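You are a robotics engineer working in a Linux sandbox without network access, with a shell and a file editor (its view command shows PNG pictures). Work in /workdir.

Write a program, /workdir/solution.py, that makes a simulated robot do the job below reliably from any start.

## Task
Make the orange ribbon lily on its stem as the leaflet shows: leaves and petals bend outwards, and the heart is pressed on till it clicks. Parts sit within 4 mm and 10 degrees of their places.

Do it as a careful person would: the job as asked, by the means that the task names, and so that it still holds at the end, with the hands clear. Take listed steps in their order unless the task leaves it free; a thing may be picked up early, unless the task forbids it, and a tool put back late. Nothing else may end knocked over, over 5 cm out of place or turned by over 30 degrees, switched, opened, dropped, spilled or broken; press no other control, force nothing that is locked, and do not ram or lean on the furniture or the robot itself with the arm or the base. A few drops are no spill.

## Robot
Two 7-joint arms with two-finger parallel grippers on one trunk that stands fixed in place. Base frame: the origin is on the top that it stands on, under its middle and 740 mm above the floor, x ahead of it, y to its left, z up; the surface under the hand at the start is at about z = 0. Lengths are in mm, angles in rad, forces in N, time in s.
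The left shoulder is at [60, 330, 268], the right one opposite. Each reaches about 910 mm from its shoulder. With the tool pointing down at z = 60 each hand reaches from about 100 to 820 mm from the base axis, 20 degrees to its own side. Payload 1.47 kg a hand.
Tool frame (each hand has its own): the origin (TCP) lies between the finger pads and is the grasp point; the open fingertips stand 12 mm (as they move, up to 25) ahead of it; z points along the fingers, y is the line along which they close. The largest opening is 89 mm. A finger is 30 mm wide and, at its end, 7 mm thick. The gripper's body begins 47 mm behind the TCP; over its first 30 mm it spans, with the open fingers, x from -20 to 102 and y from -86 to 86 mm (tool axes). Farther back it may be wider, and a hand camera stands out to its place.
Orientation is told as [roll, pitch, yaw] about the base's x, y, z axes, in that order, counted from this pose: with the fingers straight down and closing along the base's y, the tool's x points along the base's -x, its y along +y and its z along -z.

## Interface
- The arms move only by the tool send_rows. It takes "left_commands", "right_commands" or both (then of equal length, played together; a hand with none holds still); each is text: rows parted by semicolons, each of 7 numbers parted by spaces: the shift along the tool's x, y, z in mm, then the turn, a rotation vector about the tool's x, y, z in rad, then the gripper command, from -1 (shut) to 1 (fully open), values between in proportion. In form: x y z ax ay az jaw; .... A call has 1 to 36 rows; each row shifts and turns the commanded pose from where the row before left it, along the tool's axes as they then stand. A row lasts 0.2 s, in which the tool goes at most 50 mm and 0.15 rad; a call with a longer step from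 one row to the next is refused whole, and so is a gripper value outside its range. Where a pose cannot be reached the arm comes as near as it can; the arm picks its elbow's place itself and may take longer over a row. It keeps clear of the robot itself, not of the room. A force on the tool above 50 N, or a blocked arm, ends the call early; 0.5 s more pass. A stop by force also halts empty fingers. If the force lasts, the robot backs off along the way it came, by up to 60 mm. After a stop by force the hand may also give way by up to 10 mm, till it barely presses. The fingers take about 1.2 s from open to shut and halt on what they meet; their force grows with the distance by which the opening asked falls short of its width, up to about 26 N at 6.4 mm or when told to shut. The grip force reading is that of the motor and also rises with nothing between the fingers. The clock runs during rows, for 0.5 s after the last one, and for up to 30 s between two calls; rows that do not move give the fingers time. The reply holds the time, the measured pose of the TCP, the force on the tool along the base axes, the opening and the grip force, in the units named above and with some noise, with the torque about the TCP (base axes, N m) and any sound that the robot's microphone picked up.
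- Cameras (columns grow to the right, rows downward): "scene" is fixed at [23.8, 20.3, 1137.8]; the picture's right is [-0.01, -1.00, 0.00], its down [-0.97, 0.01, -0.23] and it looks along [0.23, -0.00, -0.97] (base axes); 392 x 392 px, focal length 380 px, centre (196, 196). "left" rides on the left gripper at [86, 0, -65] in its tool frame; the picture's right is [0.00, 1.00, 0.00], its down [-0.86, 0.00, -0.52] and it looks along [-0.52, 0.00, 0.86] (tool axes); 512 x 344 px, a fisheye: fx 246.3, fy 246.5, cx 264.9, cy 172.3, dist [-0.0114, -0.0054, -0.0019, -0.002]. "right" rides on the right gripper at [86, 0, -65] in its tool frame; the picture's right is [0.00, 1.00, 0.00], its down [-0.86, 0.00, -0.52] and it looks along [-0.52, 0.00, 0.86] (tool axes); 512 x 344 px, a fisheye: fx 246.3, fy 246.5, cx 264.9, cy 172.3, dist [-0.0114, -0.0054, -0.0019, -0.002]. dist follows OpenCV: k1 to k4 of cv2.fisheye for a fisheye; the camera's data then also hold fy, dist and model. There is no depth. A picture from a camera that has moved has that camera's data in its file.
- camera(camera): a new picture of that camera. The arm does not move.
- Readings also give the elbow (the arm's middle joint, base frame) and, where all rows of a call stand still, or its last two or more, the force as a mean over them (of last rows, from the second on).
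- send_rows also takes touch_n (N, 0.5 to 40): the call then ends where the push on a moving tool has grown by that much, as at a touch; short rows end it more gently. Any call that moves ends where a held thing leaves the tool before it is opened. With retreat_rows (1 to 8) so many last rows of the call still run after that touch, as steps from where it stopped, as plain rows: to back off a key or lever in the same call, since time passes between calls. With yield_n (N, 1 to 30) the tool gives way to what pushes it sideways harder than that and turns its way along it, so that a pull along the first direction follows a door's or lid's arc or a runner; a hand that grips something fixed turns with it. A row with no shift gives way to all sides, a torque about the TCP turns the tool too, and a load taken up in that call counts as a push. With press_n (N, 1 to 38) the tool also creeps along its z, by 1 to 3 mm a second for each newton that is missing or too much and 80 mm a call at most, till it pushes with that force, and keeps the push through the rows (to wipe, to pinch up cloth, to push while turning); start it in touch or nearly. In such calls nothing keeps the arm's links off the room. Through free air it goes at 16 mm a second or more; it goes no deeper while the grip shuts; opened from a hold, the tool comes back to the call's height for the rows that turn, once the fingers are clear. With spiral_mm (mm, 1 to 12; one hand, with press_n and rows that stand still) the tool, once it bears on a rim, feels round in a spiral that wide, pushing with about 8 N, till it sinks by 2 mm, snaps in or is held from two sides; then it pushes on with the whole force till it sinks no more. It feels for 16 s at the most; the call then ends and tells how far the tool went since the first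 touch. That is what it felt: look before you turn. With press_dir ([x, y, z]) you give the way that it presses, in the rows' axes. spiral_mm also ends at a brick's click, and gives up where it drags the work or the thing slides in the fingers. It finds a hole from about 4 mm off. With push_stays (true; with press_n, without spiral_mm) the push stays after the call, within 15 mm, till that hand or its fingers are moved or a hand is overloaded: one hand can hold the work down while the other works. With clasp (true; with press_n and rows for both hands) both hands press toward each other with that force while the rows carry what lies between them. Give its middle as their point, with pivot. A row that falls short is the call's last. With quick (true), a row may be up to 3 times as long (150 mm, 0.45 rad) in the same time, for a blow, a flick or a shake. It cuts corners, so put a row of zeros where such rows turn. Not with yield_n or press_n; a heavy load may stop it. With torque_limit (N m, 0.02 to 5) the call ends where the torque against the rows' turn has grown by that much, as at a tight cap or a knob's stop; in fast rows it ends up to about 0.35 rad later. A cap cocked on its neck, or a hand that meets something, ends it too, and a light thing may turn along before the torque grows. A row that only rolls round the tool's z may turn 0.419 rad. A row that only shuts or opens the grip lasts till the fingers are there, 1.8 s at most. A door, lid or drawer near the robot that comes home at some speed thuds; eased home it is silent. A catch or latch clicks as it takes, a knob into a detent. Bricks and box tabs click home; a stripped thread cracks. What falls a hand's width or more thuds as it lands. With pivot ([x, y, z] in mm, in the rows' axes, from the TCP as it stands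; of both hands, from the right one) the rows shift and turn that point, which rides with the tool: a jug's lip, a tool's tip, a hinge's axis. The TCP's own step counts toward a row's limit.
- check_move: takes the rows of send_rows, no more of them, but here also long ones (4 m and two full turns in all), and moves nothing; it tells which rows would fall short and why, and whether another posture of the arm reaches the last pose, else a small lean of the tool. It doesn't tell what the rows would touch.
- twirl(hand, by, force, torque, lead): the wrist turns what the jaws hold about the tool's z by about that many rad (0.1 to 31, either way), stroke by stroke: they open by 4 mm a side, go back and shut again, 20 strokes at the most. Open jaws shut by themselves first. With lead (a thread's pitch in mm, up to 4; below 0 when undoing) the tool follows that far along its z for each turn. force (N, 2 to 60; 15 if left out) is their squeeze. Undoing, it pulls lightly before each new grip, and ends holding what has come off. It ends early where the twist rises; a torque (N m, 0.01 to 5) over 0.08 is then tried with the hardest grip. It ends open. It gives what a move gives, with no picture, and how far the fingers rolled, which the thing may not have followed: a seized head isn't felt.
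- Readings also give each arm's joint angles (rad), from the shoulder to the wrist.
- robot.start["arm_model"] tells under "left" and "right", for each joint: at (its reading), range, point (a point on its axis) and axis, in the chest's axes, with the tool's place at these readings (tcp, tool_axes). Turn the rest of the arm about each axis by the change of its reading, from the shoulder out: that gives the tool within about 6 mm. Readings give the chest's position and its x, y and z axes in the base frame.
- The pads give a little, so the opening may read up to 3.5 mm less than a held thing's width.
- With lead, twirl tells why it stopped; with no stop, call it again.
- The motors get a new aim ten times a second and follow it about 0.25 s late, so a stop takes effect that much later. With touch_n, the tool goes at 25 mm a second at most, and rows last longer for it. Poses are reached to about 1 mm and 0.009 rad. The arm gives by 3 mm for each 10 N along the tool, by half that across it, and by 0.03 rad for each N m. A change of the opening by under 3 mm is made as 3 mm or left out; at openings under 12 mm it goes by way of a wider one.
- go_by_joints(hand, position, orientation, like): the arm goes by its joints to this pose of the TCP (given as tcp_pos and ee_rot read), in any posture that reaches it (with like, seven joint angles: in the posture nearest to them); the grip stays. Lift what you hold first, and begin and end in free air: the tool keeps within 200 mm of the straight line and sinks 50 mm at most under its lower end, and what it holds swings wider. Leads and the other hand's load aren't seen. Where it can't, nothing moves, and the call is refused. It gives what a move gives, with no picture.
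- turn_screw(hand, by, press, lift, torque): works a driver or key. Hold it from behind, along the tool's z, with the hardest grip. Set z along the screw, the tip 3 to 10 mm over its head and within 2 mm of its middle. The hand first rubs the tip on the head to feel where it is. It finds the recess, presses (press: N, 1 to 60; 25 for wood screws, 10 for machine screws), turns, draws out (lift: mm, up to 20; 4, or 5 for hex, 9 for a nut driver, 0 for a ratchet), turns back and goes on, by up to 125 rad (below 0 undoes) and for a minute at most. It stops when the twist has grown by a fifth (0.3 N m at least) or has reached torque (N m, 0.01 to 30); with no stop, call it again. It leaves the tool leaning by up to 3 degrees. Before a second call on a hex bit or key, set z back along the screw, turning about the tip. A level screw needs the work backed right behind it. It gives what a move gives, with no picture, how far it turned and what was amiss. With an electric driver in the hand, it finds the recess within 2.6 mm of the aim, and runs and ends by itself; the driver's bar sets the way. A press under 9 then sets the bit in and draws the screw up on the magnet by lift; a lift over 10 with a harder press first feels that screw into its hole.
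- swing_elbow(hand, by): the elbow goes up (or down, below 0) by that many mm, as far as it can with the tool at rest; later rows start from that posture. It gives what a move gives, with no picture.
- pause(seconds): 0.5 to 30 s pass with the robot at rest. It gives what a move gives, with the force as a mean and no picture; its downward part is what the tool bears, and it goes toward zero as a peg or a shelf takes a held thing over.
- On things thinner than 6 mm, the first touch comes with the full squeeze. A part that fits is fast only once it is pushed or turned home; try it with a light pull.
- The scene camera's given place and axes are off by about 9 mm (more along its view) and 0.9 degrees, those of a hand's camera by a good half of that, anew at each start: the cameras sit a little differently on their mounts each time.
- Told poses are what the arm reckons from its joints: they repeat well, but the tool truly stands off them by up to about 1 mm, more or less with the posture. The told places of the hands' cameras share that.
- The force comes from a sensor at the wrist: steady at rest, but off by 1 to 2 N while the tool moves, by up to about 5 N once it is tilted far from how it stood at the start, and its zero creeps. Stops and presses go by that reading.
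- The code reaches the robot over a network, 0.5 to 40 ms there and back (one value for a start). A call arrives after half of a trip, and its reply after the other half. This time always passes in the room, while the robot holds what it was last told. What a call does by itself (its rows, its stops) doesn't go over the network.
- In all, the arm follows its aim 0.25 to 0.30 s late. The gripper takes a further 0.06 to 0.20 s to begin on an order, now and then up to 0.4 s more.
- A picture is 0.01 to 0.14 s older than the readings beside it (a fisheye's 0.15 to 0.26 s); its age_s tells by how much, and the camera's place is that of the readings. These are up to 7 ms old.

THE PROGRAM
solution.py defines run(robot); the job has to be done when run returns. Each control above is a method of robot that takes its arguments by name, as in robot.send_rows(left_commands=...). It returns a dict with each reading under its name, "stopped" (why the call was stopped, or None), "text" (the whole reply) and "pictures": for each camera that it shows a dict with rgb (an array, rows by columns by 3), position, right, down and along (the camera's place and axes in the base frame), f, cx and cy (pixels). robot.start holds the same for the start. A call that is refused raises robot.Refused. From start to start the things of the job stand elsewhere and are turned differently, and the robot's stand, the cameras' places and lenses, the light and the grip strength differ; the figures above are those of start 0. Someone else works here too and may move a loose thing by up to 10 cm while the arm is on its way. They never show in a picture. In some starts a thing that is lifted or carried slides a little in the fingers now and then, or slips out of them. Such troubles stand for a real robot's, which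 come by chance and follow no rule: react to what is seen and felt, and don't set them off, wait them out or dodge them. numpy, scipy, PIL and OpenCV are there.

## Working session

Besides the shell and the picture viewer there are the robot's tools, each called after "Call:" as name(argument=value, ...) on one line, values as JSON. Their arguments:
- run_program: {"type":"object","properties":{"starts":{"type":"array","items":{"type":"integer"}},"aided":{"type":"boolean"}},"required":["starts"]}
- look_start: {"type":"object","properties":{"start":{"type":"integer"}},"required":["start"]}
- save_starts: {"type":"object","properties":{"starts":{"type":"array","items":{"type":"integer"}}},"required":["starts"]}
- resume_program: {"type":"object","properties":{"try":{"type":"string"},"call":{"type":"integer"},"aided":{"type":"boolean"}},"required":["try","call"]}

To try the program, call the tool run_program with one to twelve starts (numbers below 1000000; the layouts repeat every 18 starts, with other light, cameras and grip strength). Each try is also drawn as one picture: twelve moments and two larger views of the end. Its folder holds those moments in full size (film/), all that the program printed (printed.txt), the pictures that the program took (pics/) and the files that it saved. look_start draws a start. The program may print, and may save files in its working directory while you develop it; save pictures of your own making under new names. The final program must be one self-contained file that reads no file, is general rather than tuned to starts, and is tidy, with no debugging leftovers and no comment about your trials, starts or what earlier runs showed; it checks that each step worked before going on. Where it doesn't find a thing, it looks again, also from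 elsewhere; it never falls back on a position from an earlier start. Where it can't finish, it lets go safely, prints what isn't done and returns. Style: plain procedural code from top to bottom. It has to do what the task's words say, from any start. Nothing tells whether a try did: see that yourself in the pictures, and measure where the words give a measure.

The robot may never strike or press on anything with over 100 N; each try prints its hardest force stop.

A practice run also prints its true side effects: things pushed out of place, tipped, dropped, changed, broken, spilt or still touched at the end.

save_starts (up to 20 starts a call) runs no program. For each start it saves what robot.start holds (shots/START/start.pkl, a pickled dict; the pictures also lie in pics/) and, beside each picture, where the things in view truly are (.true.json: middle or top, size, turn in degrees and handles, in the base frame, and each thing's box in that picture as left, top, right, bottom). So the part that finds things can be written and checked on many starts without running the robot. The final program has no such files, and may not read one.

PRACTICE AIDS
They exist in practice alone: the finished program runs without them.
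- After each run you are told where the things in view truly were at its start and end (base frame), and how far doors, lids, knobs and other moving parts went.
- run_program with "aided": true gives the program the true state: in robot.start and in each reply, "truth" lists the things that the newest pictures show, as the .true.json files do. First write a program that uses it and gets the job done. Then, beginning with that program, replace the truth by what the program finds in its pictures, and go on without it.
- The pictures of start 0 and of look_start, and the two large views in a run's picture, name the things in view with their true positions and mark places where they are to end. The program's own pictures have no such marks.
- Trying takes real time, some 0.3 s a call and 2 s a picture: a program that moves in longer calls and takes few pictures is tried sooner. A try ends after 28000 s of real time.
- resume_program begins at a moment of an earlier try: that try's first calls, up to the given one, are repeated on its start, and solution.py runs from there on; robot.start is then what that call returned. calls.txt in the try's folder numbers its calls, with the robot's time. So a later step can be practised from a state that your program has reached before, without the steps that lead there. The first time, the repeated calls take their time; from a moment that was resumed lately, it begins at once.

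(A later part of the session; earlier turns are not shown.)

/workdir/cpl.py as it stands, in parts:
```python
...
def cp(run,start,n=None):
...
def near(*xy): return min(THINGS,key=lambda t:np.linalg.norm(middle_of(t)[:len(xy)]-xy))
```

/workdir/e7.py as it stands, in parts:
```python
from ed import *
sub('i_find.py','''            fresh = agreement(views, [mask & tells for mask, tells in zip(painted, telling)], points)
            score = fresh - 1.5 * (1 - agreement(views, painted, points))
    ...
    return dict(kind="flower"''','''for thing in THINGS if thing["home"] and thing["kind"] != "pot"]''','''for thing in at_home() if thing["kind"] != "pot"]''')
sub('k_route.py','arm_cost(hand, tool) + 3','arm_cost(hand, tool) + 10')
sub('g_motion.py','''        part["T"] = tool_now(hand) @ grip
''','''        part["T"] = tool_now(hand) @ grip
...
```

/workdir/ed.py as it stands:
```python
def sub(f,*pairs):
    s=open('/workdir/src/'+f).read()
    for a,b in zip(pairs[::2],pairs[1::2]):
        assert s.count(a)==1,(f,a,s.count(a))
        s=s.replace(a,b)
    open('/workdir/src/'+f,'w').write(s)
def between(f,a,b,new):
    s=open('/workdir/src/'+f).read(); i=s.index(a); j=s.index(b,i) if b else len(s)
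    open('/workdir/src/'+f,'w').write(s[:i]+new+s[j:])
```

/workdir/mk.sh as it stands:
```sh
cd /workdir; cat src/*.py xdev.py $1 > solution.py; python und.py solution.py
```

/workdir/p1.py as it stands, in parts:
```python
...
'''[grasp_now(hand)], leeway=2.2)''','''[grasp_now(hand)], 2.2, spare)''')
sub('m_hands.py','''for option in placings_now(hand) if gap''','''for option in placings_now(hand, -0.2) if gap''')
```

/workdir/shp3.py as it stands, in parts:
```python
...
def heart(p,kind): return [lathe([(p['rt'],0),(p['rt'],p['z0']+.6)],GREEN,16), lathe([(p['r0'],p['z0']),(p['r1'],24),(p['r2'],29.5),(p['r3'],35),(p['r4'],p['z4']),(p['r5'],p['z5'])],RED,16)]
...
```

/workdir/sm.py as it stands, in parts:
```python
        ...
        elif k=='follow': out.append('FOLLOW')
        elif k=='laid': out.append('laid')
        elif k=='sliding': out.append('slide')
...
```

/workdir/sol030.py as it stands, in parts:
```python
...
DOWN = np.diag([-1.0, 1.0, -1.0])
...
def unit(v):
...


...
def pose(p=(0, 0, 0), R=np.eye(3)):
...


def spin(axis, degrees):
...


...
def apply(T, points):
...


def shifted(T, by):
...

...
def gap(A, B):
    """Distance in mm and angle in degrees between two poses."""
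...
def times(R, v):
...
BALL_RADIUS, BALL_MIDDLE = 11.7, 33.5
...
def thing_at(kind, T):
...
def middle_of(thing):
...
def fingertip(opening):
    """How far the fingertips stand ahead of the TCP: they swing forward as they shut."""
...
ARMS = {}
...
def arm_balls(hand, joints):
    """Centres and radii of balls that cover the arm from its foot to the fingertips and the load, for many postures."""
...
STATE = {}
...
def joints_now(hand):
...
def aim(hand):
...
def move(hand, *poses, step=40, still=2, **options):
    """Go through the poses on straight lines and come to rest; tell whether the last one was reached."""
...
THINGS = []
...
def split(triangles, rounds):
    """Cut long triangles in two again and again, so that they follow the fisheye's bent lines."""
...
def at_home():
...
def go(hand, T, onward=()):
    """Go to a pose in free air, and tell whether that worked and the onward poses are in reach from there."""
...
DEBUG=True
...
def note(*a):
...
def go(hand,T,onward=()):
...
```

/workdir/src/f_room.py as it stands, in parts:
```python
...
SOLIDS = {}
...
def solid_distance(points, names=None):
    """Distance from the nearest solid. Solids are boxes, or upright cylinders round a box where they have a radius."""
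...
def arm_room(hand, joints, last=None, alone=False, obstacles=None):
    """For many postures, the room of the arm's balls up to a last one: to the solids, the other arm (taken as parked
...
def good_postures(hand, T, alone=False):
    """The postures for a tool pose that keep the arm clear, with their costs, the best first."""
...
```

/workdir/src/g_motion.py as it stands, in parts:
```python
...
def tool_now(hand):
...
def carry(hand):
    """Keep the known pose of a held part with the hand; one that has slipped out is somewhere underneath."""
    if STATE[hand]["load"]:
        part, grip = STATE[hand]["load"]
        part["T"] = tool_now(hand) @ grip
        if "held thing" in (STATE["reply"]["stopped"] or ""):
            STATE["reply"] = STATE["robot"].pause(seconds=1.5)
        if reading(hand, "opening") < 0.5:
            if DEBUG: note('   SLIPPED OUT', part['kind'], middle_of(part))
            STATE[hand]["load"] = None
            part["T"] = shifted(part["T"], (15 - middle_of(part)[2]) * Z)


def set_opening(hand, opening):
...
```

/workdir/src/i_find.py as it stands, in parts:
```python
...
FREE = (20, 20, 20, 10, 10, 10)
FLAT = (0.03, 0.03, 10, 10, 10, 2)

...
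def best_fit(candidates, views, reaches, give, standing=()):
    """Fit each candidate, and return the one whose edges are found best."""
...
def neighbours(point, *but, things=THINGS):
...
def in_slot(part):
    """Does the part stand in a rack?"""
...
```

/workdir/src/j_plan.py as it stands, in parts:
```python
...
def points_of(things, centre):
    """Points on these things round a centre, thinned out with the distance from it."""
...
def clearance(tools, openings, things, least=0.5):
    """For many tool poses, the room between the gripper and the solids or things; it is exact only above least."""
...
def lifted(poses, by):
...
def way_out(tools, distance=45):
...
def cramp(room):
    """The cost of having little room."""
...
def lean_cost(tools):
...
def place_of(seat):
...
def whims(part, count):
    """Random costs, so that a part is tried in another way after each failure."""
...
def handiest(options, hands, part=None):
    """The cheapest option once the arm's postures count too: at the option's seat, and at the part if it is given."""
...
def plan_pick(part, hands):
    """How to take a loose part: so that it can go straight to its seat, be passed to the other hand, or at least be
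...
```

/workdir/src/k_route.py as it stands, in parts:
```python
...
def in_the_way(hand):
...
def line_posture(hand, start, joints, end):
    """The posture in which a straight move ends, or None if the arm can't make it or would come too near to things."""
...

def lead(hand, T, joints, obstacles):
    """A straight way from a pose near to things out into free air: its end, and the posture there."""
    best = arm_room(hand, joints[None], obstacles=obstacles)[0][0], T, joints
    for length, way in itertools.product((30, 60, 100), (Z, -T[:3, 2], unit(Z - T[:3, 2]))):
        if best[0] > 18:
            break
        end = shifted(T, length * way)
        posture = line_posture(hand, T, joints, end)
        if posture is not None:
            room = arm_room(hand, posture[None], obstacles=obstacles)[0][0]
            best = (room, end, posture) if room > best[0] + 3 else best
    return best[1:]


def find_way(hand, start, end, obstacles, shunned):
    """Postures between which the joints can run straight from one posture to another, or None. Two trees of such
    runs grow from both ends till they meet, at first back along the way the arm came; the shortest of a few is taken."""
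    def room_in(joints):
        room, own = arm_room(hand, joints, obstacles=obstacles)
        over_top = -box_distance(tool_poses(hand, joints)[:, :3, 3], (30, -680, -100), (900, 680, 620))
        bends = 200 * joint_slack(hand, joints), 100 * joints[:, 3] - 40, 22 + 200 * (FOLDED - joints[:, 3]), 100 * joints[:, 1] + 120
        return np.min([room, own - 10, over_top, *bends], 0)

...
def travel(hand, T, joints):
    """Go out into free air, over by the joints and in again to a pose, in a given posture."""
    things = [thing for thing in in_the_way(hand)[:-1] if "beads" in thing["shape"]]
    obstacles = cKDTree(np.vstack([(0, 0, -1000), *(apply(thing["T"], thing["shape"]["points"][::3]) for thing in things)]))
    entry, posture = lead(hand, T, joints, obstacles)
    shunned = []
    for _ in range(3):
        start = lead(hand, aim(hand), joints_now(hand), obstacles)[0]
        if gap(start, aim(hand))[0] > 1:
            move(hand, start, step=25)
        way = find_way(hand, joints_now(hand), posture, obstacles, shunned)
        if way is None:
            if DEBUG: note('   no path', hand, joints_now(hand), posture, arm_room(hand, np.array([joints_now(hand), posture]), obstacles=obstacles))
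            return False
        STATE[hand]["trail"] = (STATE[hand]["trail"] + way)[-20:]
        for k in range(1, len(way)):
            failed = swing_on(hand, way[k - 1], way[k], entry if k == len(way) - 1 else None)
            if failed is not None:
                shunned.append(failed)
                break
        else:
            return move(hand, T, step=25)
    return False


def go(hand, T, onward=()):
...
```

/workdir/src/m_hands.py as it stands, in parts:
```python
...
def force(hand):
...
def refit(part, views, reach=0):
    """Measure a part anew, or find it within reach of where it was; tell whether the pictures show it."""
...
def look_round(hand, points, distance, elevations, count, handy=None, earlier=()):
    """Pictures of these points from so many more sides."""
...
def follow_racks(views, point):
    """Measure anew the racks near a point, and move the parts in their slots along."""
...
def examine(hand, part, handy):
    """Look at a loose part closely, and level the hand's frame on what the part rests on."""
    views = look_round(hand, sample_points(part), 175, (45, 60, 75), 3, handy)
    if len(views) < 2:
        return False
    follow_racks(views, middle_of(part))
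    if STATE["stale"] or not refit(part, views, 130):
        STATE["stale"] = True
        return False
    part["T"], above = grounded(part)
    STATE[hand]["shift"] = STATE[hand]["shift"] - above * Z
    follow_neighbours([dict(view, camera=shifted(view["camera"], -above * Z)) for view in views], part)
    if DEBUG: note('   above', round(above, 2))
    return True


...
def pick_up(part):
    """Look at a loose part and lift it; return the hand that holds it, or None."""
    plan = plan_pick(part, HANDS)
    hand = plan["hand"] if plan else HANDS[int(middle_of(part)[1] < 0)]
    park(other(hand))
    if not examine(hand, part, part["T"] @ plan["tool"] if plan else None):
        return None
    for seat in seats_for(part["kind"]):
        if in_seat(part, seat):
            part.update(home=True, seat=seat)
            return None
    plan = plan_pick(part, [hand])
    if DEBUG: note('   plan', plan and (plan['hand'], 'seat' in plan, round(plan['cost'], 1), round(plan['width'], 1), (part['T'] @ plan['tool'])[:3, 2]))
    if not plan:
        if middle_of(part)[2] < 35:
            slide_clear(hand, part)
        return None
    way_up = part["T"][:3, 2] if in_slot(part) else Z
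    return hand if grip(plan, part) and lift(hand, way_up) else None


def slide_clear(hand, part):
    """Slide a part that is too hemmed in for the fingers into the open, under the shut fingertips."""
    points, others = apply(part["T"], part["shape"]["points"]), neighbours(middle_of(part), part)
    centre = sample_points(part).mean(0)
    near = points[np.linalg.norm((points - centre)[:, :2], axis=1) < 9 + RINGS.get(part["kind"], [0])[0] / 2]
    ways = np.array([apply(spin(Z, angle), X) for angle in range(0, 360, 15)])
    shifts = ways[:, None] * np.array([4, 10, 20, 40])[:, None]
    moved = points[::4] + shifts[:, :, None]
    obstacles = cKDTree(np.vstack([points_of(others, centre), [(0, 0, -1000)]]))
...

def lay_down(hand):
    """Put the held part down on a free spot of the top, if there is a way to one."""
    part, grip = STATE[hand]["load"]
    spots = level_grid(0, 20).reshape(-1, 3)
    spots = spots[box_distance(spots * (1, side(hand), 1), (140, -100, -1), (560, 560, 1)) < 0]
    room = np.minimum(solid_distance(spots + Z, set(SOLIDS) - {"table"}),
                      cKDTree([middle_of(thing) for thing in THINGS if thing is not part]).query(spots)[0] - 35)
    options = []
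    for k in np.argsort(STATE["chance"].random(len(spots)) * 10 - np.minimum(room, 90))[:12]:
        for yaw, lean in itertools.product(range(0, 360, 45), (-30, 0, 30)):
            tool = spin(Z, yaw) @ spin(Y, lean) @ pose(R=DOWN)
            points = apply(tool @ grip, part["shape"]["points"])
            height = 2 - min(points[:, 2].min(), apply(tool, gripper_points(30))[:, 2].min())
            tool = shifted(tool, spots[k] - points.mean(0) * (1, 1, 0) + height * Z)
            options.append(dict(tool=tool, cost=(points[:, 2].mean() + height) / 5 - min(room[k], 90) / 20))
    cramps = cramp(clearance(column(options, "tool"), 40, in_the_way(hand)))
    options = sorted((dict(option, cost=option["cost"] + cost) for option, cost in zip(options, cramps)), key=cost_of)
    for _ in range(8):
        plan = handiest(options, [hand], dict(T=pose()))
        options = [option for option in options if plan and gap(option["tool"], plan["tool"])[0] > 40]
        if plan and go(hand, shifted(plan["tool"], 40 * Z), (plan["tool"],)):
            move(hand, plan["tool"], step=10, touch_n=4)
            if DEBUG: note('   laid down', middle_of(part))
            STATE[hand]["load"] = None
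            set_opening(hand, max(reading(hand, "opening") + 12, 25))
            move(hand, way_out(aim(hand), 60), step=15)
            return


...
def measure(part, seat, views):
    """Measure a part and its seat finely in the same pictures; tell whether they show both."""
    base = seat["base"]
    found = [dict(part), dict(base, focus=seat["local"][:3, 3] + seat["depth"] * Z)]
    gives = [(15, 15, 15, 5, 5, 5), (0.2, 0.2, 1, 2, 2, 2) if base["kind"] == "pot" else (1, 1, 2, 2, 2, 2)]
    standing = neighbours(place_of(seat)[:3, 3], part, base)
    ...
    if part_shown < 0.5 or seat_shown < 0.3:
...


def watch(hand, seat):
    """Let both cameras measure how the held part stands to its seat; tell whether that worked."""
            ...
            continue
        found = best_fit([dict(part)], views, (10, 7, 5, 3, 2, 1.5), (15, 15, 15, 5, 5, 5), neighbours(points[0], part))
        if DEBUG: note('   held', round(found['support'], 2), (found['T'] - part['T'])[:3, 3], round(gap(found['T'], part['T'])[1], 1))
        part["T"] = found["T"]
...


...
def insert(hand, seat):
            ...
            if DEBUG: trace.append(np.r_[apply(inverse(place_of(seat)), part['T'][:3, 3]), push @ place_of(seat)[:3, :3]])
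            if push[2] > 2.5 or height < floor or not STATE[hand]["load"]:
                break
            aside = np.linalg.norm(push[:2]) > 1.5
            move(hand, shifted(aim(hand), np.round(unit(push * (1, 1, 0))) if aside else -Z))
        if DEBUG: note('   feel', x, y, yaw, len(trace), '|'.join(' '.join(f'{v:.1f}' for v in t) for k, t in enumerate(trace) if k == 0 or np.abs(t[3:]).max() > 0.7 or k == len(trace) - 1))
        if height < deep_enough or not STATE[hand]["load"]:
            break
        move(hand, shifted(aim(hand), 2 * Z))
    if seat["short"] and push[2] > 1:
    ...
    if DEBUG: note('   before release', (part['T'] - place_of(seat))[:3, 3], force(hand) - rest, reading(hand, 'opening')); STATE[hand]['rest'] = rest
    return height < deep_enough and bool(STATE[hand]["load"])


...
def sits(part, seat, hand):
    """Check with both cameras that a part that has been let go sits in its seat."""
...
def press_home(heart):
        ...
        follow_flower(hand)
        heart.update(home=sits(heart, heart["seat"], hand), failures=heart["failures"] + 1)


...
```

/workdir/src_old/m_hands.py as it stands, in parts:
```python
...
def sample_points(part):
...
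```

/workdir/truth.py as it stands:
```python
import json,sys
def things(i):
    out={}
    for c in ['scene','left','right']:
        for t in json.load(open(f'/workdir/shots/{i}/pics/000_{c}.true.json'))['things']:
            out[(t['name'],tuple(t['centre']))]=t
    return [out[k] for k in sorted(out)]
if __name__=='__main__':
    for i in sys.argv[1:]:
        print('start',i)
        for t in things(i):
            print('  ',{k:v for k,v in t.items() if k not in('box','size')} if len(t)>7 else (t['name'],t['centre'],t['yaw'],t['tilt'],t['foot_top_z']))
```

View /workdir/runs/029_start34/pics/1213_right.png

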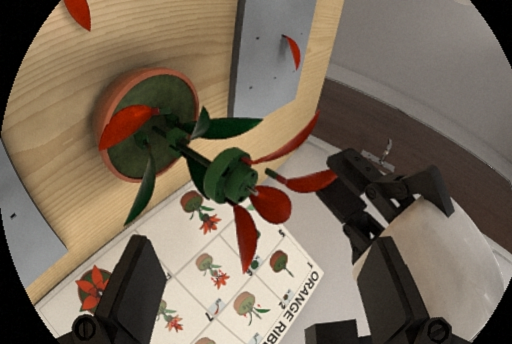

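```bash
cd /workdir && grep -n "no path\|no way" runs/030_start43/log.txt | cut -c1-230 | head -12; grep -c "no path" runs/027*/log.txt runs/030*/log.txt; python - <<'E'
import glob,re,numpy as np,collections
D=collections.defaultdict(list)
for f in glob.glob('runs/02[5-7]*/log.txt')+glob.glob('runs/030*/log.txt'):
    kind=None; last=None
    for l in open(f):
        w=l.split()
        if len(w)>3 and w[2]=='PART': kind=' '.join(x for x in w[3:5] if '[' not in x)
        if len(w)>3 and w[2]=='feel':
            tr=np.array([[float(x) for x in t.split()] for t in l.split(None,7)[7].split('|')]); x,y=float(w[3]),float(w[4])
            D[kind].append((np.hypot(tr[-1,0]-tr[0,0],tr[-1,1]-tr[0,1]),tr[-1,2],f[5:16],w[0]))
for k,v in D.items():
    print(k,len(v),'drift',[(round(a,1),b,c,d) for a,b,c,d in sorted(v)[-4:]],'high',[b for a,b,c,d in sorted(v,key=lambda t:t[1])[-8:]])
E
```

```text
198:  531   892    REFUSED go_by_joints it found no way there; nothing moved
212:  601   996    no way left grip [167.   232.3   80.91] [ 0.08  0.26 -0.96]
221:  628  1044    REFUSED go_by_joints it found no way there; nothing moved
222:  628  1044    REFUSED go_by_joints it found no way there; nothing moved
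267:  821  1288    REFUSED go_by_joints it found no way there; nothing moved
322: 1057  1575    REFUSED go_by_joints it found no way there; nothing moved
323: 1057  1576    REFUSED go_by_joints it found no way there; nothing moved
324: 1067  1595    no path right [-0.18 -0.04  0.23  2.13  0.94  2.    1.92] [ 1.94 -0.92  0.07  2.75  2.12 -1.11  1.61] (array([ 7.88, 22.11]), array([177.28,  54.55]))
325: 1067  1598    no path right [-0.18 -0.04  0.23  2.13  0.94  2.    1.92] [ 1.27 -1.01  0.32  2.66  2.57 -0.75  1.06] (array([ 7.88, 22.09]), array([177.28,  54.56]))
326: 1067  1604    no path right [-0.18 -0.04  0.23  2.13  0.94  2.    1.92] [-1.92  1.02 -2.81  2.65  2.62 -0.73  1.  ] (array([ 7.88, 22.1 ]), array([177.28,  54.56]))
327: 1067  1604    no way right look_at [211.51 -83.66 331.  ] [ 0.61  0.6  -0.52]
335: 1102  1671    REFUSED go_by_joints it found no way there; nothing moved
runs/027_start33/log.txt:14
runs/027_start34/log.txt:18
runs/027_start35/log.txt:1
runs/027_start36/log.txt:3
runs/027_start38/log.txt:56
runs/027_start39/log.txt:4
runs/030_start40/log.txt:9
runs/030_start42/log.txt:11
runs/030_start43/log.txt:49
runs/030_start44/log.txt:50
runs/030_start45/log.txt:6
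runs/030_start47/log.txt:27
runs/030_start48/log.txt:2
long leaf 51 drift [(np.float64(0.9), np.float64(1.0), '025_start31', '262'), (np.float64(0.9), np.float64(10.2), '025_start25', '203'), (np.float64(1.2), np.float64(1.0), '025_start25', '222'), (np.float64(1.6), np.float64(0.2), '025_start27', '193')] high [np.float64(1.3), np.float64(1.4), np.float64(1.4), np.float64(1.4), np.float64(1.7), np.float64(8.6), np.float64(9.1), np.float64(10.2)]
short leaf 48 drift [(np.float64(1.1), np.float64(0.5), '027_start33', '450'), (np.float64(1.1), np.float64(0.9), '025_start29', '473'), (np.float64(1.1), np.float64(1.0), '027_start36', '433'), (np.float64(1.3), np.float64(0.5), '025_start25', '444')] high [np.float64(0.9), np.float64(1.0), np.float64(1.0), np.float64(1.0), np.float64(1.1), np.float64(1.1), np.float64(1.1), np.float64(9.5)]
large ring 30 drift [(np.float64(0.6), np.float64(-0.2), '027_start34', '688'), (np.float64(0.9), np.float64(10.4), '030_start44', '544'), (np.float64(0.9), np.float64(0.2), '025_start20', '536'), (np.float64(1.2), np.float64(-0.2), '027_start38', '574')] high [np.float64(0.3), np.float64(8.3), np.float64(9.1), np.float64(10.4), np.float64(10.4), np.float64(10.6), np.float64(10.7), np.float64(10.7)]
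small ring 25 drift [(np.float64(0.6), np.float64(10.6), '030_start48', '630'), (np.float64(0.7), np.float64(0.2), '025_start20', '620'), (np.float64(0.9), np.float64(0.0), '025_start25', '643'), (np.float64(0.9), np.float64(-0.7), '025_start30', '658')] high [np.float64(0.0), np.float64(-0.0), np.float64(0.0), np.float64(0.0), np.float64(0.2), np.float64(0.2), np.float64(10.6), np.float64(10.8)]
wide petal 145 drift [(np.float64(1.3), np.float64(0.5), '025_start27', '1064'), (np.float64(1.3), np.float64(-0.5), '025_start31', '748'), (np.float64(1.3), np.float64(0.0), '030_start48', '741'), (np.float64(1.3), np.float64(-0.2), '030_start43', '788')] high [np.float64(8.4), np.float64(8.4), np.float64(8.6), np.float64(8.6), np.float64(8.6), np.float64(8.7), np.float64(9.2), np.float64(9.5)]
upright petal 64 drift [(np.float64(0.9), np.float64(-0.1), '027_start38', '1511'), (np.float64(0.9), np.float64(-0.2), '027_start35', '1457'), (np.float64(0.9), np.float64(0.7), '027_start39', '1375'), (np.float64(1.1), np.float64(0.2), '025_start31', '1397')] high [np.float64(0.9), np.float64(1.0), np.float64(1.0), np.float64(1.0), np.float64(1.0), np.float64(1.0), np.float64(1.2), np.float64(1.4)]
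heart 30 drift [(np.float64(1.1), np.float64(0.5), '027_start34', '2316'), (np.float64(1.3), np.float64(0.6), '030_start44', '2280'), (np.float64(1.6), np.float64(7.2), '030_start43', '2061'), (np.float64(2.5), np.float64(-0.1), '030_start43', '2310')] high [np.float64(9.5), np.float64(9.6), np.float64(9.6), np.float64(9.7), np.float64(9.9), np.float64(9.9), np.float64(10.0), np.float64(10.0)]
```

```bash
cd /workdir && python - <<'E'
import glob,re,numpy as np,collections
for f in sorted(glob.glob('runs/027*/log.txt')+glob.glob('runs/030*/log.txt')):
    G=collections.OrderedDict(); L=open(f).read().split('\n')
    for i,l in enumerate(L):
        if 'no path' in l:
            n=[float(x) for x in re.findall(r'-?\d+\.\d*',l)]
            who=next((m.split()[5] for m in L[i:i+4] if 'no way' in m and 'REFUSED' not in m),'-')
            G.setdefault(l.split()[0],[]).append((n[14],n[16],n[3],n[15],n[17],n[10],who,l.split()[4][0]))
    print(f[5:16],' | '.join(f"{k}{v[0][7]}x{len(v)} {v[0][6][:5]} S{v[0][0]:.0f}/{v[0][1]:.0f}/{v[0][2]:.2f} G{v[0][3]:.0f}/{v[0][4]:.0f}/{v[0][5]:.2f}" for k,v in G.items())[:900])
E
```

```text
027_start33 274rx1 - S22/149/2.62 G23/151/2.61 | 409lx1 - S292/235/1.82 G24/59/2.80 | 424lx1 - S21/186/2.45 G292/235/1.81 | 702lx1 - S36/36/2.78 G45/12/2.79 | 704lx1 - S48/41/2.75 G45/12/2.86 | 976rx3 look_ S193/235/1.81 G23/27/2.92 | 979rx3 look_ S35/75/2.87 G40/11/3.08 | 1053rx1 - S193/235/1.81 G19/83/2.84 | 1122lx1 - S26/89/2.63 G59/2/2.82 | 1335lx1 - S29/53/2.53 G21/36/2.68
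027_start34 225lx2 - S24/228/2.23 G29/56/2.81 | 308lx1 - S34/119/2.62 G26/34/3.01 | 917lx3 put_i S-0/23/3.04 G48/222/2.27 | 1148rx1 - S12/133/2.67 G17/242/0.77 | 1163rx1 - S22/253/1.14 G33/105/2.54 | 1314rx3 look_ S18/133/2.67 G16/252/2.01 | 1327rx1 - S19/261/1.07 G21/87/2.72 | 1359lx1 - S78/258/1.83 G54/242/2.11 | 1832rx3 look_ S42/76/2.77 G17/252/2.01 | 2210lx1 - S20/65/2.60 G33/51/2.93 | 2219lx1 look_ S33/64/2.90 G33/51/2.93
027_start35 658lx1 - S34/54/2.94 G26/54/2.82
027_start36 585rx1 - S31/41/2.98 G5/-5/3.04 | 904lx1 - S70/208/2.34 G72/209/2.34 | 1250rx1 - S18/75/2.87 G7/91/2.79
027_start38 185rx4 - S28/228/2.22 G162/235/1.81 | 832lx1 - S31/186/2.45 G32/187/2.45 | 863rx12 look_ S160/235/1.82 G13/235/2.16 | 865rx12 look_ S160/235/1.82 G13/235/2.16 | 898rx13 look_ S161/236/1.82 G8/228/2.23 | 907rx12 look_ S31/53/2.94 G16/255/1.96 | 1227lx1 - S19/66/2.90 G292/235/1.81 | 1234rx1 - S11/118/2.66 G39/115/2.73
027_start39 825lx1 - S37/169/2.45 G19/181/2.40 | 927rx3 look_ S24/162/2.10 G27/31/2.77
030_start40 597rx1 - S33/39/2.99 G35/103/2.70 | 714rx1 - S24/58/2.86 G36/37/2.93 | 725rx1 - S33/43/2.91 G158/235/1.81 | 917lx1 - S37/104/2.52 G28/42/2.65 | 1335rx1 - S157/234/1.81 G19/71/2.88 | 1513lx1 grip S56/197/2.39 G56/196/2.40 | 1514lx1 grip S56/197/2.40 G56/196/2.40 | 1515lx1 grip S56/197/2.40 G56/196/2.40 | 1583lx1 - S107/236/1.99 G75/194/2.08
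030_start42 562lx1 - S22/66/2.90 G24/115/2.65 | 902rx2 - S13/118/2.50 G28/54/2.55 | 1134rx1 - S18/50/2.84 G34/42/2.74 | 1158rx1 - S39/41/2.83 G42/28/2.85 | 1374rx6 look_ S291/234/1.82 G21/62/2.78
030_start43 1067rx3 look_ S8/177/2.13 G22/55/2.75 | 1169rx1 - S28/81/2.73 G38/35/2.80 | 1487rx1 grip S22/46/2.83 G42/-2/2.86 | 1504rx1 - S28/38/2.85 G44/-3/2.85 | 1509rx1 - S56/37/2.86 G44/-3/2.86 | 1514rx1 grip S46/30/2.84 G44/-3/2.85 | 1796lx1 - S34/88/2.80 G31/232/2.19 | 1811lx1 look_ S18/200/2.38 G17/47/2.88 | 1812lx5 look_ S36/206/2.35 G17/47/2.83 | 1816lx15 look_ S28/263/1.54 G17/47/2.88 | 2129lx2 look_ S65/161/2.57 G14/230/2.21 | 2131lx2 look_ S66/160/2.57 G14/232/2.19 | 2155lx3 look_ S30/60/2.53 G0/230/2.20 | 2186lx12 look_ S294/236/1.81 G31/52/2.80
030_start44 402lx3 look_ S286/235/1.82 G24/147/2.62 | 496rx1 - S31/175/2.18 G34/163/2.34 | 1108rx4 look_ S38/216/2.30 G31/94/2.81 | 1182rx3 look_ S178/234/1.81 G21/48/2.78 | 1186rx3 look_ S33/122/2.63 G21/48/2.78 | 1193rx18 look_ S28/51/2.63 G21/48/2.78 | 1219rx1 - S66/250/2.03 G82/256/1.93 | 1415lx1 - S62/165/2.55 G81/131/2.68 | 1638rx12 look_ S177/234/1.82 G20/77/2.85 | 1640rx1 - S177/234/1.82 G20/77/2.85 | 1650rx2 - S20/80/2.81 G29/210/1.58 | 1749lx1 - S4/46/2.95 G23/95/2.72
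030_start45 118lx1 - S21/74/2.87 G24/67/2.87 | 579lx1 - S18/35/2.62 G61/227/2.23 | 1107rx1 - S31/196/1.44 G34/184/1.51 | 1503lx1 - S289/235/1.82 G30/95/2.80 | 1595lx2 - S20/169/2.53 G22/52/2.87
030_start47 238lx10 look_ S27/62/2.59 G25/161/2.55 | 289rx1 - S42/158/2.58 G43/159/2.58 | 362rx6 look_ S26/259/0.96 G33/20/2.97 | 424lx3 look_ S241/235/1.82 G19/99/2.79 | 428lx3 look_ S19/261/1.71 G18/97/2.80 | 687lx1 - S34/90/2.82 G92/182/2.44 | 720lx1 - S47/173/1.99 G48/173/1.99 | 721lx1 - S47/173/1.99 G48/173/1.99 | 727rx1 - S186/234/1.81 G10/171/2.52
030_start48 569lx1 - S21/67/2.77 G34/48/2.74 | 1540lx1 - S24/242/2.10 G26/242/2.10
```

```bash
cd /workdir && python - <<'E'
from ed import *
between('k_route.py','def lead(hand','def find_way','''def lead(hand, T, joints, obstacles):
    """A straight way from a pose near to things or to the shoulder out into free air: its end, and the posture there."""
    def room_in(posture):
        room, own = arm_room(hand, posture[None], obstacles=obstacles)
        return min(room[0], own[0] - 10)

    outward = unit((T[:3, 3] - ARMS[hand]["point"][1]) * (1, 1, 0))
    best = room_in(joints), T, joints
    for length, way in itertools.product((30, 60, 100), (Z, -T[:3, 2], unit(Z - T[:3, 2]), unit(Z + 2 * outward))):
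        if best[0] > 18:
            break
        end = shifted(T, length * way)
        posture = line_posture(hand, T, joints, end)
        if posture is not None and room_in(posture) > best[0] + 3:
            best = room_in(posture), end, posture
    return best[1:]


''')
sub('k_route.py','''            if failed is not None:
                shunned.append(failed)
                break
        else:
            return move(hand, T, step=25)
''','''            if failed is not None:
                shunned.append(failed)
                break
        # With the upper arm upright, other angles at the shoulder give the arm the same shape.
        planned, reached = arm_balls(hand, np.array([posture, joints_now(hand)]))[0]
        if failed is None or gap(aim(hand), entry)[0] < 5 and np.linalg.norm(reached - planned, axis=1).max() < 60:
            return move(hand, T, step=25)
''')
E
cat > q6.py <<'E'
from cpl import *
cp(30,43,1487); part=near(172,-245); print(part['kind'],middle_of(part))
plan=plan_pick(part,['right']); T=way_out(part['T']@plan['tool']); hand='right'
things = [thing for thing in in_the_way(hand)[:-1] if "beads" in thing["shape"]]
obstacles = cKDTree(np.vstack([(0, 0, -1000), *(apply(thing["T"], thing["shape"]["points"][::3]) for thing in things)]))
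J,c=good_postures(hand,T); print(len(J),c[:3],J[0])
for j in J[[0,len(J)//2]]:
    e,p=lead(hand,T,j,obstacles); print((e-T)[:3,3],p,arm_room(hand,np.array([j,p]),obstacles=obstacles))
    for s in (joints_now(hand),STATE[hand]['resting']):
        w=find_way(hand,s,p,obstacles,[]); print(w and len(w))
E
OMP_NUM_THREADS=1 python q6.py
```

```text
upright petal [ 172.11 -245.15    2.99]
65 [4.65 4.66 4.71] [-0.47 -0.37  0.7   2.84 -2.73 -0.63 -2.51]
[48.43 23.13 26.83] [-0.44 -0.22  0.77  2.62 -2.91 -0.69 -2.23] (array([43.04, 69.96]), array([-1.32, 52.61]))
2
2
[48.43 23.13 26.83] [ 3.02  0.17 -2.63  2.61 -3.01 -0.68 -2.09] (array([43.04, 69.96]), array([-1.37, 52.56]))
4
3
```

```bash
cd /workdir && python - <<'E'
from ed import *
between('m_hands.py','def slide_clear','def lay_down','''def fingertips_on(part):
    """Tool poses in which the lowest edge of the shut fingertips rests on a part, with their costs."""
    points, centre = apply(part["T"], part["shape"]["points"]), sample_points(part).mean(0)
    turns = np.array([spin(Z, yaw) @ spin(Y, lean) @ spin(X, tilt) @ pose(R=DOWN) for yaw, lean, tilt in
                      itertools.product(range(0, 360, 30), (-35, -17, 0, 17, 35), (-50, -35, -17, 0, 17, 35, 50))])
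    lowest = np.column_stack([-np.sign(turns[:, 2, :2].round(2)) * (16, 7), np.full(len(turns), fingertip(0))])
    spots = centre + 0.75 * (np.vstack([centre, sample_points(part)]) - centre)
    spots = spots[np.unique(np.round((spots - centre)[:, :2] / 12), axis=0, return_index=True)[1]]
    spots[:, 2] = [points[near, 2].max(initial=0) for near in np.linalg.norm((points - spots[:, None])[..., :2], axis=2) < 8]
    tools = np.concatenate([lifted(turns, spot - times(turns[:, :3, :3], lowest)) for spot in spots])
    return tools, 8 * lean_cost(tools) + np.repeat(np.linalg.norm(spots - centre, axis=1) / 8, len(turns))


def slide_clear(hand, part):
    """Slide a part that is too hemmed in for the fingers into the open, under the shut fingertips."""
    points, others = apply(part["T"], part["shape"]["points"]), neighbours(middle_of(part), part)
    ways = np.array([apply(spin(Z, angle), X) for angle in range(0, 360, 15)])
    moved = points[::4] + (ways[:, None] * np.array([4, 10, 20, 50])[:, None])[:, :, None]
    obstacles = cKDTree(np.vstack([points_of(others, middle_of(part)), [(0, 0, -1000)]]))
    room = np.minimum(obstacles.query(moved)[0], solid_distance(moved, set(SOLIDS) - {"table", "flower"})).min(2)
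    tools, costs = fingertips_on(part)
    for way in ways[np.argsort(whims(part, len(ways)) - np.minimum(room, 50).sum(1))[:5]]:
        cost = costs + whims(part, len(tools))
        for poses in (lifted(tools, -2 * Z), lifted(tools, 25 * way), lifted(tools, 50 * way), way_out(tools)):
            rows = np.flatnonzero(np.isfinite(cost))
            cost[rows] += cramp(clearance(poses[rows], 0, others))
        plan = handiest([dict(tool=tools[k], cost=cost[k]) for k in np.argsort(cost) if cost[k] < np.inf], [hand], dict(T=pose()))
        if plan:
            set_opening(hand, 0)
        if plan and go(hand, way_out(plan["tool"]), (plan["tool"],)):
            press = dict(press_n=3, press_dir=(-Z @ plan["tool"][:3, :3]).tolist())
            move(hand, way_out(plan["tool"], 3), step=10, touch_n=3)
            move(hand, still=4, **press)
            if DEBUG: note('   sliding', way, plan['tool'][:3, 3], plan['tool'][:3, 2], tool_now(hand)[:3, 3] - plan['tool'][:3, 3], force(hand))
            move(hand, shifted(tool_now(hand), 50 * way), step=4, **press)
            if DEBUG: note('   slid', tool_now(hand)[:3, 3] - plan['tool'][:3, 3], force(hand))
            move(hand, way_out(tool_now(hand)), step=15)
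            part["T"] = shifted(part["T"], 50 * way)
            return


''')
sub('m_hands.py','''        if middle_of(part)[2] < 35:
''','''        if middle_of(part)[2] < 70 and not in_slot(part):
''',
'''    views = look_round(hand, sample_points(part), 175, (45, 60, 75), 3, handy)
    if len(views) < 2:
        return False
    follow_racks(views, middle_of(part))
    if STATE["stale"] or not refit(part, views, 130):
''','''    overhung = solid_distance(middle_of(part), ["flower"]) < 40
    distance, elevations = (205, (25, 40, 55)) if overhung else (175, (45, 60, 75))
    views = look_round(hand, sample_points(part), distance, elevations, 3, handy)
    if len(views) > 1:
        follow_racks(views, middle_of(part))
    if len(views) < 2 or STATE["stale"] or not refit(part, views, 130):
''',
'''        found = best_fit([dict(part)], views, (10, 7, 5, 3, 2, 1.5), (15, 15, 15, 5, 5, 5), neighbours(points[0], part))
''','''        standing = neighbours(points[0], part)
        found = best_fit([dict(part)], views, (10, 7, 5, 3, 2, 1.5), HELD, standing)
        found = best_fit([found, *tilted_hearts(found)], views, (5, 4, 3, 2, 1.5), HELD, standing) if part["kind"] == "heart" else found
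''',
'''gives = [(15, 15, 15, 5, 5, 5), ''','''gives = [HELD, ''',
'''def watch(hand, seat):''','''def tilted_hearts(heart):
    """The heart tilted to all sides about its bud, by which the fingers hold it."""
    bud = heart["T"] @ pose(BALL_MIDDLE * Z)
    return [thing_at("heart", bud @ spin(Z, way) @ spin(X, tilt) @ spin(Z, -way) @ pose(-BALL_MIDDLE * Z))
            for tilt in (6, 12, 20) for way in range(0, 360, 60)]


def watch(hand, seat):''',
'''            if push[2] > 2.5 or height < floor or not STATE[hand]["load"]:
                break
''','''            astray = np.linalg.norm((part["T"] - goal)[:2, 3]) > 2.2
            if push[2] > 2.5 or height < floor or astray or not STATE[hand]["load"]:
                break
''',
'''        if height < deep_enough or not STATE[hand]["load"]:
            break
''','''        if astray or not STATE[hand]["load"]:
            return False
        if height < deep_enough:
            break
''',
'''    return height < deep_enough and bool(STATE[hand]["load"])
''','''    return height < deep_enough and bool(STATE[hand]["load"])
''')
sub('i_find.py','FLAT = (0.03','HELD = (15, 15, 15, 5, 5, 5)\nFLAT = (0.03')
sub('g_motion.py','''            part["T"] = shifted(part["T"], (15 - middle_of(part)[2]) * Z)
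''','''            height = 50 if solid_distance(middle_of(part) * (1, 1, 0) + Z, ["flower"]) < 0 else 15
            part["T"] = shifted(part["T"], (height - middle_of(part)[2]) * Z)
''')
E
grep -h "feel" runs/030_start43/log.txt | tail -11 | cut -c1-260; grep -h "feel" runs/030_start4[2458]/log.txt | awk 'NR%17==0' | tail -3 | cut -c1-200
```

```text
 2085  3411    feel 0.8 -0.8 -2 5 0.8 -0.6 8.1 -3.2 1.9 1.4|0.6 -0.2 8.3 -2.0 0.0 -1.3|0.8 -0.3 8.4 -0.9 0.0 -0.2|0.8 -0.3 8.4 -0.5 0.2 1.9|0.7 -0.1 8.2 -0.4 0.3 3.7
 2097  3430    feel -0.8 0.8 -2 6 -1.0 0.9 8.7 -0.4 -3.5 -0.0|-0.9 0.8 8.6 -1.2 -2.3 1.6|-1.0 0.8 8.6 1.0 -2.4 -0.0|-1.0 0.8 8.6 0.6 -1.0 0.3|-1.0 0.9 8.5 0.3 -0.3 2.4|-1.0 0.8 8.4 -0.1 0.0 4.1
 2242  3785    feel 0 0 0 4 -0.5 0.4 10.4 -0.1 0.1 0.0|-0.4 0.1 9.9 0.0 0.4 1.8|-0.4 -0.2 9.9 -0.0 0.8 3.7
 2251  3796    feel 0.7 0 0 3 0.3 -1.0 9.8 0.1 -0.0 0.0|0.2 -1.1 9.7 0.1 0.3 1.9|0.3 -1.4 9.5 0.1 0.6 3.6
 2255  3801    feel -0.7 0 0 3 -0.9 0.1 9.8 0.5 0.2 0.7|-0.9 -0.2 9.7 0.2 0.6 2.1|-1.1 -0.5 9.4 0.2 0.7 3.9
 2264  3813    feel 0 0.7 0 3 0.5 0.6 10.3 -0.0 -0.0 -0.1|0.5 0.4 9.9 -0.1 -0.3 1.3|0.5 0.3 9.9 -0.2 0.5 3.9
 2270  3821    feel 0 -0.7 0 3 0.0 -0.8 9.7 0.1 -0.1 0.1|-0.1 -1.1 9.6 0.2 0.4 2.0|-0.1 -1.2 9.4 0.1 0.7 3.9
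 2276  3830    feel 0.8 0.8 2 3 0.8 0.6 9.8 -0.1 -0.2 -0.3|0.7 0.4 9.7 -0.1 0.1 1.5|0.8 0.2 9.7 -0.1 0.6 3.7
 2284  3841    feel -0.8 -0.8 2 4 -0.7 -0.8 9.9 -0.1 -0.1 0.1|-0.8 -1.0 9.7 -0.2 0.1 1.6|-0.9 -1.0 9.7 -0.2 -0.1 2.5|-0.9 -1.2 9.6 -0.2 0.4 4.2
 2294  3854    feel 0.8 -0.8 -2 3 1.0 -0.6 9.8 -0.2 0.2 -0.3|1.0 -0.9 9.7 -0.1 0.2 1.7|0.9 -1.1 9.6 -0.1 0.8 3.8
 2310  3886    feel -0.8 0.8 -2 13 -0.8 0.8 9.6 -0.2 -0.2 -0.3|-1.3 1.2 7.5 -0.6 0.4 0.7|-1.4 1.0 7.0 -0.8 0.4 0.9|-1.5 1.1 6.9 -0.7 -0.1 1.0|-2.0 1.0 4.7 -0.8 -0.1 0.7|-1.6 1.3 4.5 -2.5 0.6 1.5|-1.6 1.6 4.4 -1.1 -0.1 0.4|-1.8 1.2 4.2 -0.6 -0.0 1.8|-2.4 1.1 2.
 2019  3359    feel 0 0 0 15 0.2 -0.2 13.1 -0.1 0.2 0.4|0.5 -0.2 5.8 -1.0 -0.4 0.7|0.2 -0.6 5.2 -0.7 -0.2 0.6|0.3 0.3 4.0 -1.3 -0.8 1.2|0.0 -0.9 1.0 0.2 -0.2 2.9
 1385  2025    feel 0 0 0 15 0.1 0.0 13.2 0.0 0.1 -0.1|-0.6 0.1 0.4 -0.1 0.9 2.7
 1246  1764    feel 0 0 0 15 0.2 0.1 13.2 -0.2 0.1 0.0|0.4 0.2 0.8 -0.0 -0.0 1.1|0.5 0.2 0.8 -0.2 0.3 2.6
```

```bash
cd /workdir && python - <<'E'
import glob,re,numpy as np,collections
D=collections.defaultdict(list)
for f in glob.glob('runs/02[5-7]*/log.txt')+glob.glob('runs/030*/log.txt'):
    kind=None; last=None
    for l in open(f):
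        w=l.split()
        if len(w)>3 and w[2]=='PART': kind=' '.join(x for x in w[3:5] if '[' not in x)
        if len(w)>3 and w[2]=='feel':
            tr=np.array([[float(x) for x in t.split()] for t in l.split(None,7)[7].split('|')]); x,y=float(w[3]),float(w[4])
            if tr[-1,2]<6: D[kind].append((round(float(np.hypot(tr[:,0],tr[:,1]).max()),1),float(tr[-1,2]),f[5:16]))
for k,v in D.items(): print(k,len(v),sorted(v)[-4:])
E
```

```text
long leaf 48 [(0.8, 1.0, '025_start25'), (0.8, 1.0, '025_start31'), (1.3, 1.3, '027_start33'), (1.5, 0.2, '025_start27')]
short leaf 47 [(0.9, 0.6, '027_start39'), (0.9, 0.9, '030_start48'), (1.1, 0.9, '025_start29'), (1.4, 0.5, '025_start25')]
large ring 23 [(0.7, 0.2, '025_start20'), (0.8, -0.2, '027_start38'), (0.8, 0.3, '030_start44'), (1.0, 0.3, '025_start29')]
small ring 23 [(0.7, -0.6, '027_start36'), (0.8, 0.0, '025_start25'), (0.8, 0.0, '030_start44'), (0.9, -0.0, '030_start48')]
wide petal 137 [(1.3, -0.5, '027_start34'), (1.3, -0.5, '027_start39'), (1.3, -0.4, '030_start44'), (1.6, -0.2, '030_start43')]
upright petal 64 [(1.0, -0.1, '027_start38'), (1.0, 0.2, '025_start27'), (1.0, 0.7, '027_start39'), (1.1, 0.2, '025_start31')]
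heart 11 [(0.9, 0.5, '027_start34'), (0.9, 0.9, '027_start33'), (1.3, 0.6, '030_start44'), (3.4, -0.1, '030_start43')]
```

```bash
cd /workdir && python - <<'E'
from ed import *
sub('m_hands.py','''np.linalg.norm((part["T"] - goal)[:2, 3]) > 2.2''','''np.linalg.norm((part["T"] - place_of(seat))[:2, 3]) > 2.5''',
'''        if astray or not STATE[hand]["load"]:
            return False
''','''        if astray or height > seat["depth"] + 1.7 or not STATE[hand]["load"]:
            return False
''','''    return height < deep_enough and bool(STATE[hand]["load"])
''','''    return height < deep_enough and bool(STATE[hand]["load"])
''',
'''        heart.update(home=sits(heart, heart["seat"], hand), failures=heart["failures"] + 1)
''','''        heart.update(home=heart["failures"] % 2 and sits(heart, heart["seat"], hand), failures=heart["failures"] + 1)
''')
E
cat > q7.py <<'E'
from cpl import *
class Stop(Exception): pass
def go(hand,T,onward=()): print('  GO',hand,onward[0][:3,3],onward[0][:3,2],sys._getframe(1).f_locals['way'],round(sys._getframe(1).f_locals['plan']['cost'],1)); raise Stop
import dev
dev.go=go; dev.set_opening=lambda *a:None
for run,s,n,xy in [(30,40,1869,(522,253)),(30,47,1106,(376,219)),(27,35,1078,(340,148))]:
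    cp(run,s,n); part=near(*xy); print(s,part['kind'],middle_of(part))
    for f in (0,3):
        part['failures']=f; t=time.time()
        try: slide_clear('left',part); print('none')
        except Stop: pass
        print('  ',round(time.time()-t,1))
E
OMP_NUM_THREADS=1 python q7.py
```

```text
40 upright petal [522.54 253.46  17.53]
  GO left [516.75 250.84  42.94] [ 0.29 -0.5  -0.82] [-1.  0.  0.] 5.6
   1.3
  GO left [516.28 238.46  42.8 ] [ 0.29 -0.5  -0.82] [-1.  0.  0.] 8.5
   1.2
47 wide petal [376.74 218.98  16.75]
  GO left [373.78 220.7   30.77] [-0.15 -0.25 -0.96] [0.97 0.26 0.  ] 3.8
   4.2
  GO left [373.78 220.7   30.77] [-0.15 -0.25 -0.96] [0.87 0.5  0.  ] 4.0
   4.0
35 wide petal [299.58 138.54   1.97]
  GO left [307.13 136.93  44.23] [ 0.25 -0.15 -0.96] [-0.97 -0.26  0.  ] 3.1
   7.1
  GO left [307.27 144.74  46.26] [ 0.25 -0.15 -0.96] [-0.97 -0.26  0.  ] 4.0
   7.1
```

```bash
cd /workdir && python - <<'E'
from ed import *
sub('m_hands.py','''        heart.update(home=heart["failures"] % 2 and sits(heart, heart["seat"], hand), failures=heart["failures"] + 1)
''','''        # After a second press in vain the heart counts as loose, so it is looked at closely and, if need be, set anew.
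        seated = not heart.get("pressed") and sits(heart, heart["seat"], hand)
        heart.update(home=seated, pressed=seated, failures=heart["failures"] + 1)
''')
E
cat > x13.py <<'E'
LIMIT.update(fail=30,time=5000)
DROPS={'n':0}
_watch=watch
def watch(hand,seat):
    part=STATE[hand]['load'][0]
    if not part.get('dropped') and DROPS['n']<DROPMAX and part['kind'] in DROPKINDS and not any(t.get('dropped') and not t['home'] for t in THINGS) and len(at_home())>DROPS.get('at',-1):
        DROPS['n']+=1; DROPS['at']=len(at_home()); part['dropped']=True
        move(hand,shifted(aim(hand),STATE['chance'].uniform(-25,25,3)*(1,1,0)+45*Z),step=15)
        note('   TESTDROP',part['kind'],middle_of(part))
        set_opening(hand,60); set_opening(hand,0); move(hand,still=6)
        return False
    return _watch(hand,seat)
DROPMAX=5; DROPKINDS=('short leaf','large ring','small ring','wide petal','upright petal','heart')
E
sed -n 1,12p runs/027_start33/calls.txt; grep PART runs/027_start33/log.txt | cut -c1-60 | tr '\n' ';' | sed 's/  */ /g'
```

```text
1 5.6 s go_by_joints
2 7.6 s go_by_joints
3 8.8 s send_rows
4 8.8 s check_move
5 10.8 s send_rows
6 10.8 s camera
7 14.8 s go_by_joints
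8 16.0 s send_rows
9 16.0 s camera
10 20.4 s go_by_joints
11 21.6 s send_rows
12 21.6 s camera
 79 218 PART long leaf [484.21 -77.74 2.85] 0; 192 391 PART long leaf [ 427.05 -170.48 40.87] slot 0; 265 471 PART short leaf [ 67.65 -54.25 3.55] 0; 372 628 PART short leaf [ 416.35 -228.98 24.84] slot 0; 454 736 PART large ring [275.35 279.2 20.96] 0; 480 799 PART large ring [275.05 279.77 20.62] 1; 576 927 PART small ring [209.28 471.4 6.95] 0; 673 1058 PART wide petal [ 79.82 160.22 1.71] 0; 709 1136 PART wide petal [191.44 169.01 1.88] 0; 788 1240 PART wide petal [393.7 182.18 2.16] 0; 868 1338 PART wide petal [430.13 448.33 8.69] 0; 940 1420 PART wide petal [488.88 248.35 8.43] 0; 1018 1588 PART wide petal [350.94 340.6 28.64] slot 0; 1094 1702 PART wide petal [ 80.06 160.35 1.89] 1; 1207 1893 PART wide petal [164.33 150.6 13.88] 5; 1327 2091 PART upright petal [289.73 189.01 2.92] 0; 1452 2301 PART upright petal [ 334.21 -376.74 3.2 ] 0; 1567 2498 PART upright petal [ 322.54 -170.4 37.56] slo; 1641 2615 PART upright petal [ 322.4 -228.45 37.41] slo; 1728 2718 PART heart [357.88 -41.77 9.71] 0;
```

```bash
cd /workdir && cat > x13.py <<'E'
LIMIT.update(fail=30,time=6000)
DROPS={}
_watch=watch
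def watch(hand,seat):
    part=STATE[hand]['load'][0]
    if not DROPS:
        g=np.random.default_rng(int(abs(STATE['robot'].start['left_tcp_pos'][0])*10))
        DROPS.update(at={int(g.integers(3,7)),int(g.integers(7,13)),int(g.integers(11,17)),int(g.integers(14,19))},g=g); note('   TESTPLAN',DROPS['at'])
    if len(at_home()) in DROPS['at']:
        DROPS['at'].remove(len(at_home()))
        move(hand,shifted(aim(hand),DROPS['g'].uniform(-35,35,3)*(1,1,0)+55*Z),step=15)
        note('   TESTDROP',part['kind'],middle_of(part))
        set_opening(hand,60); set_opening(hand,0); move(hand,still=6)
        return False
    return _watch(hand,seat)
E
sh mk.sh x13.py; sed -i "s/        elif k=='laid'/        elif k=='TESTDROP': out.append('TESTDROP')\n        elif k=='laid'/" sm.py
```

```text
(no output)
```

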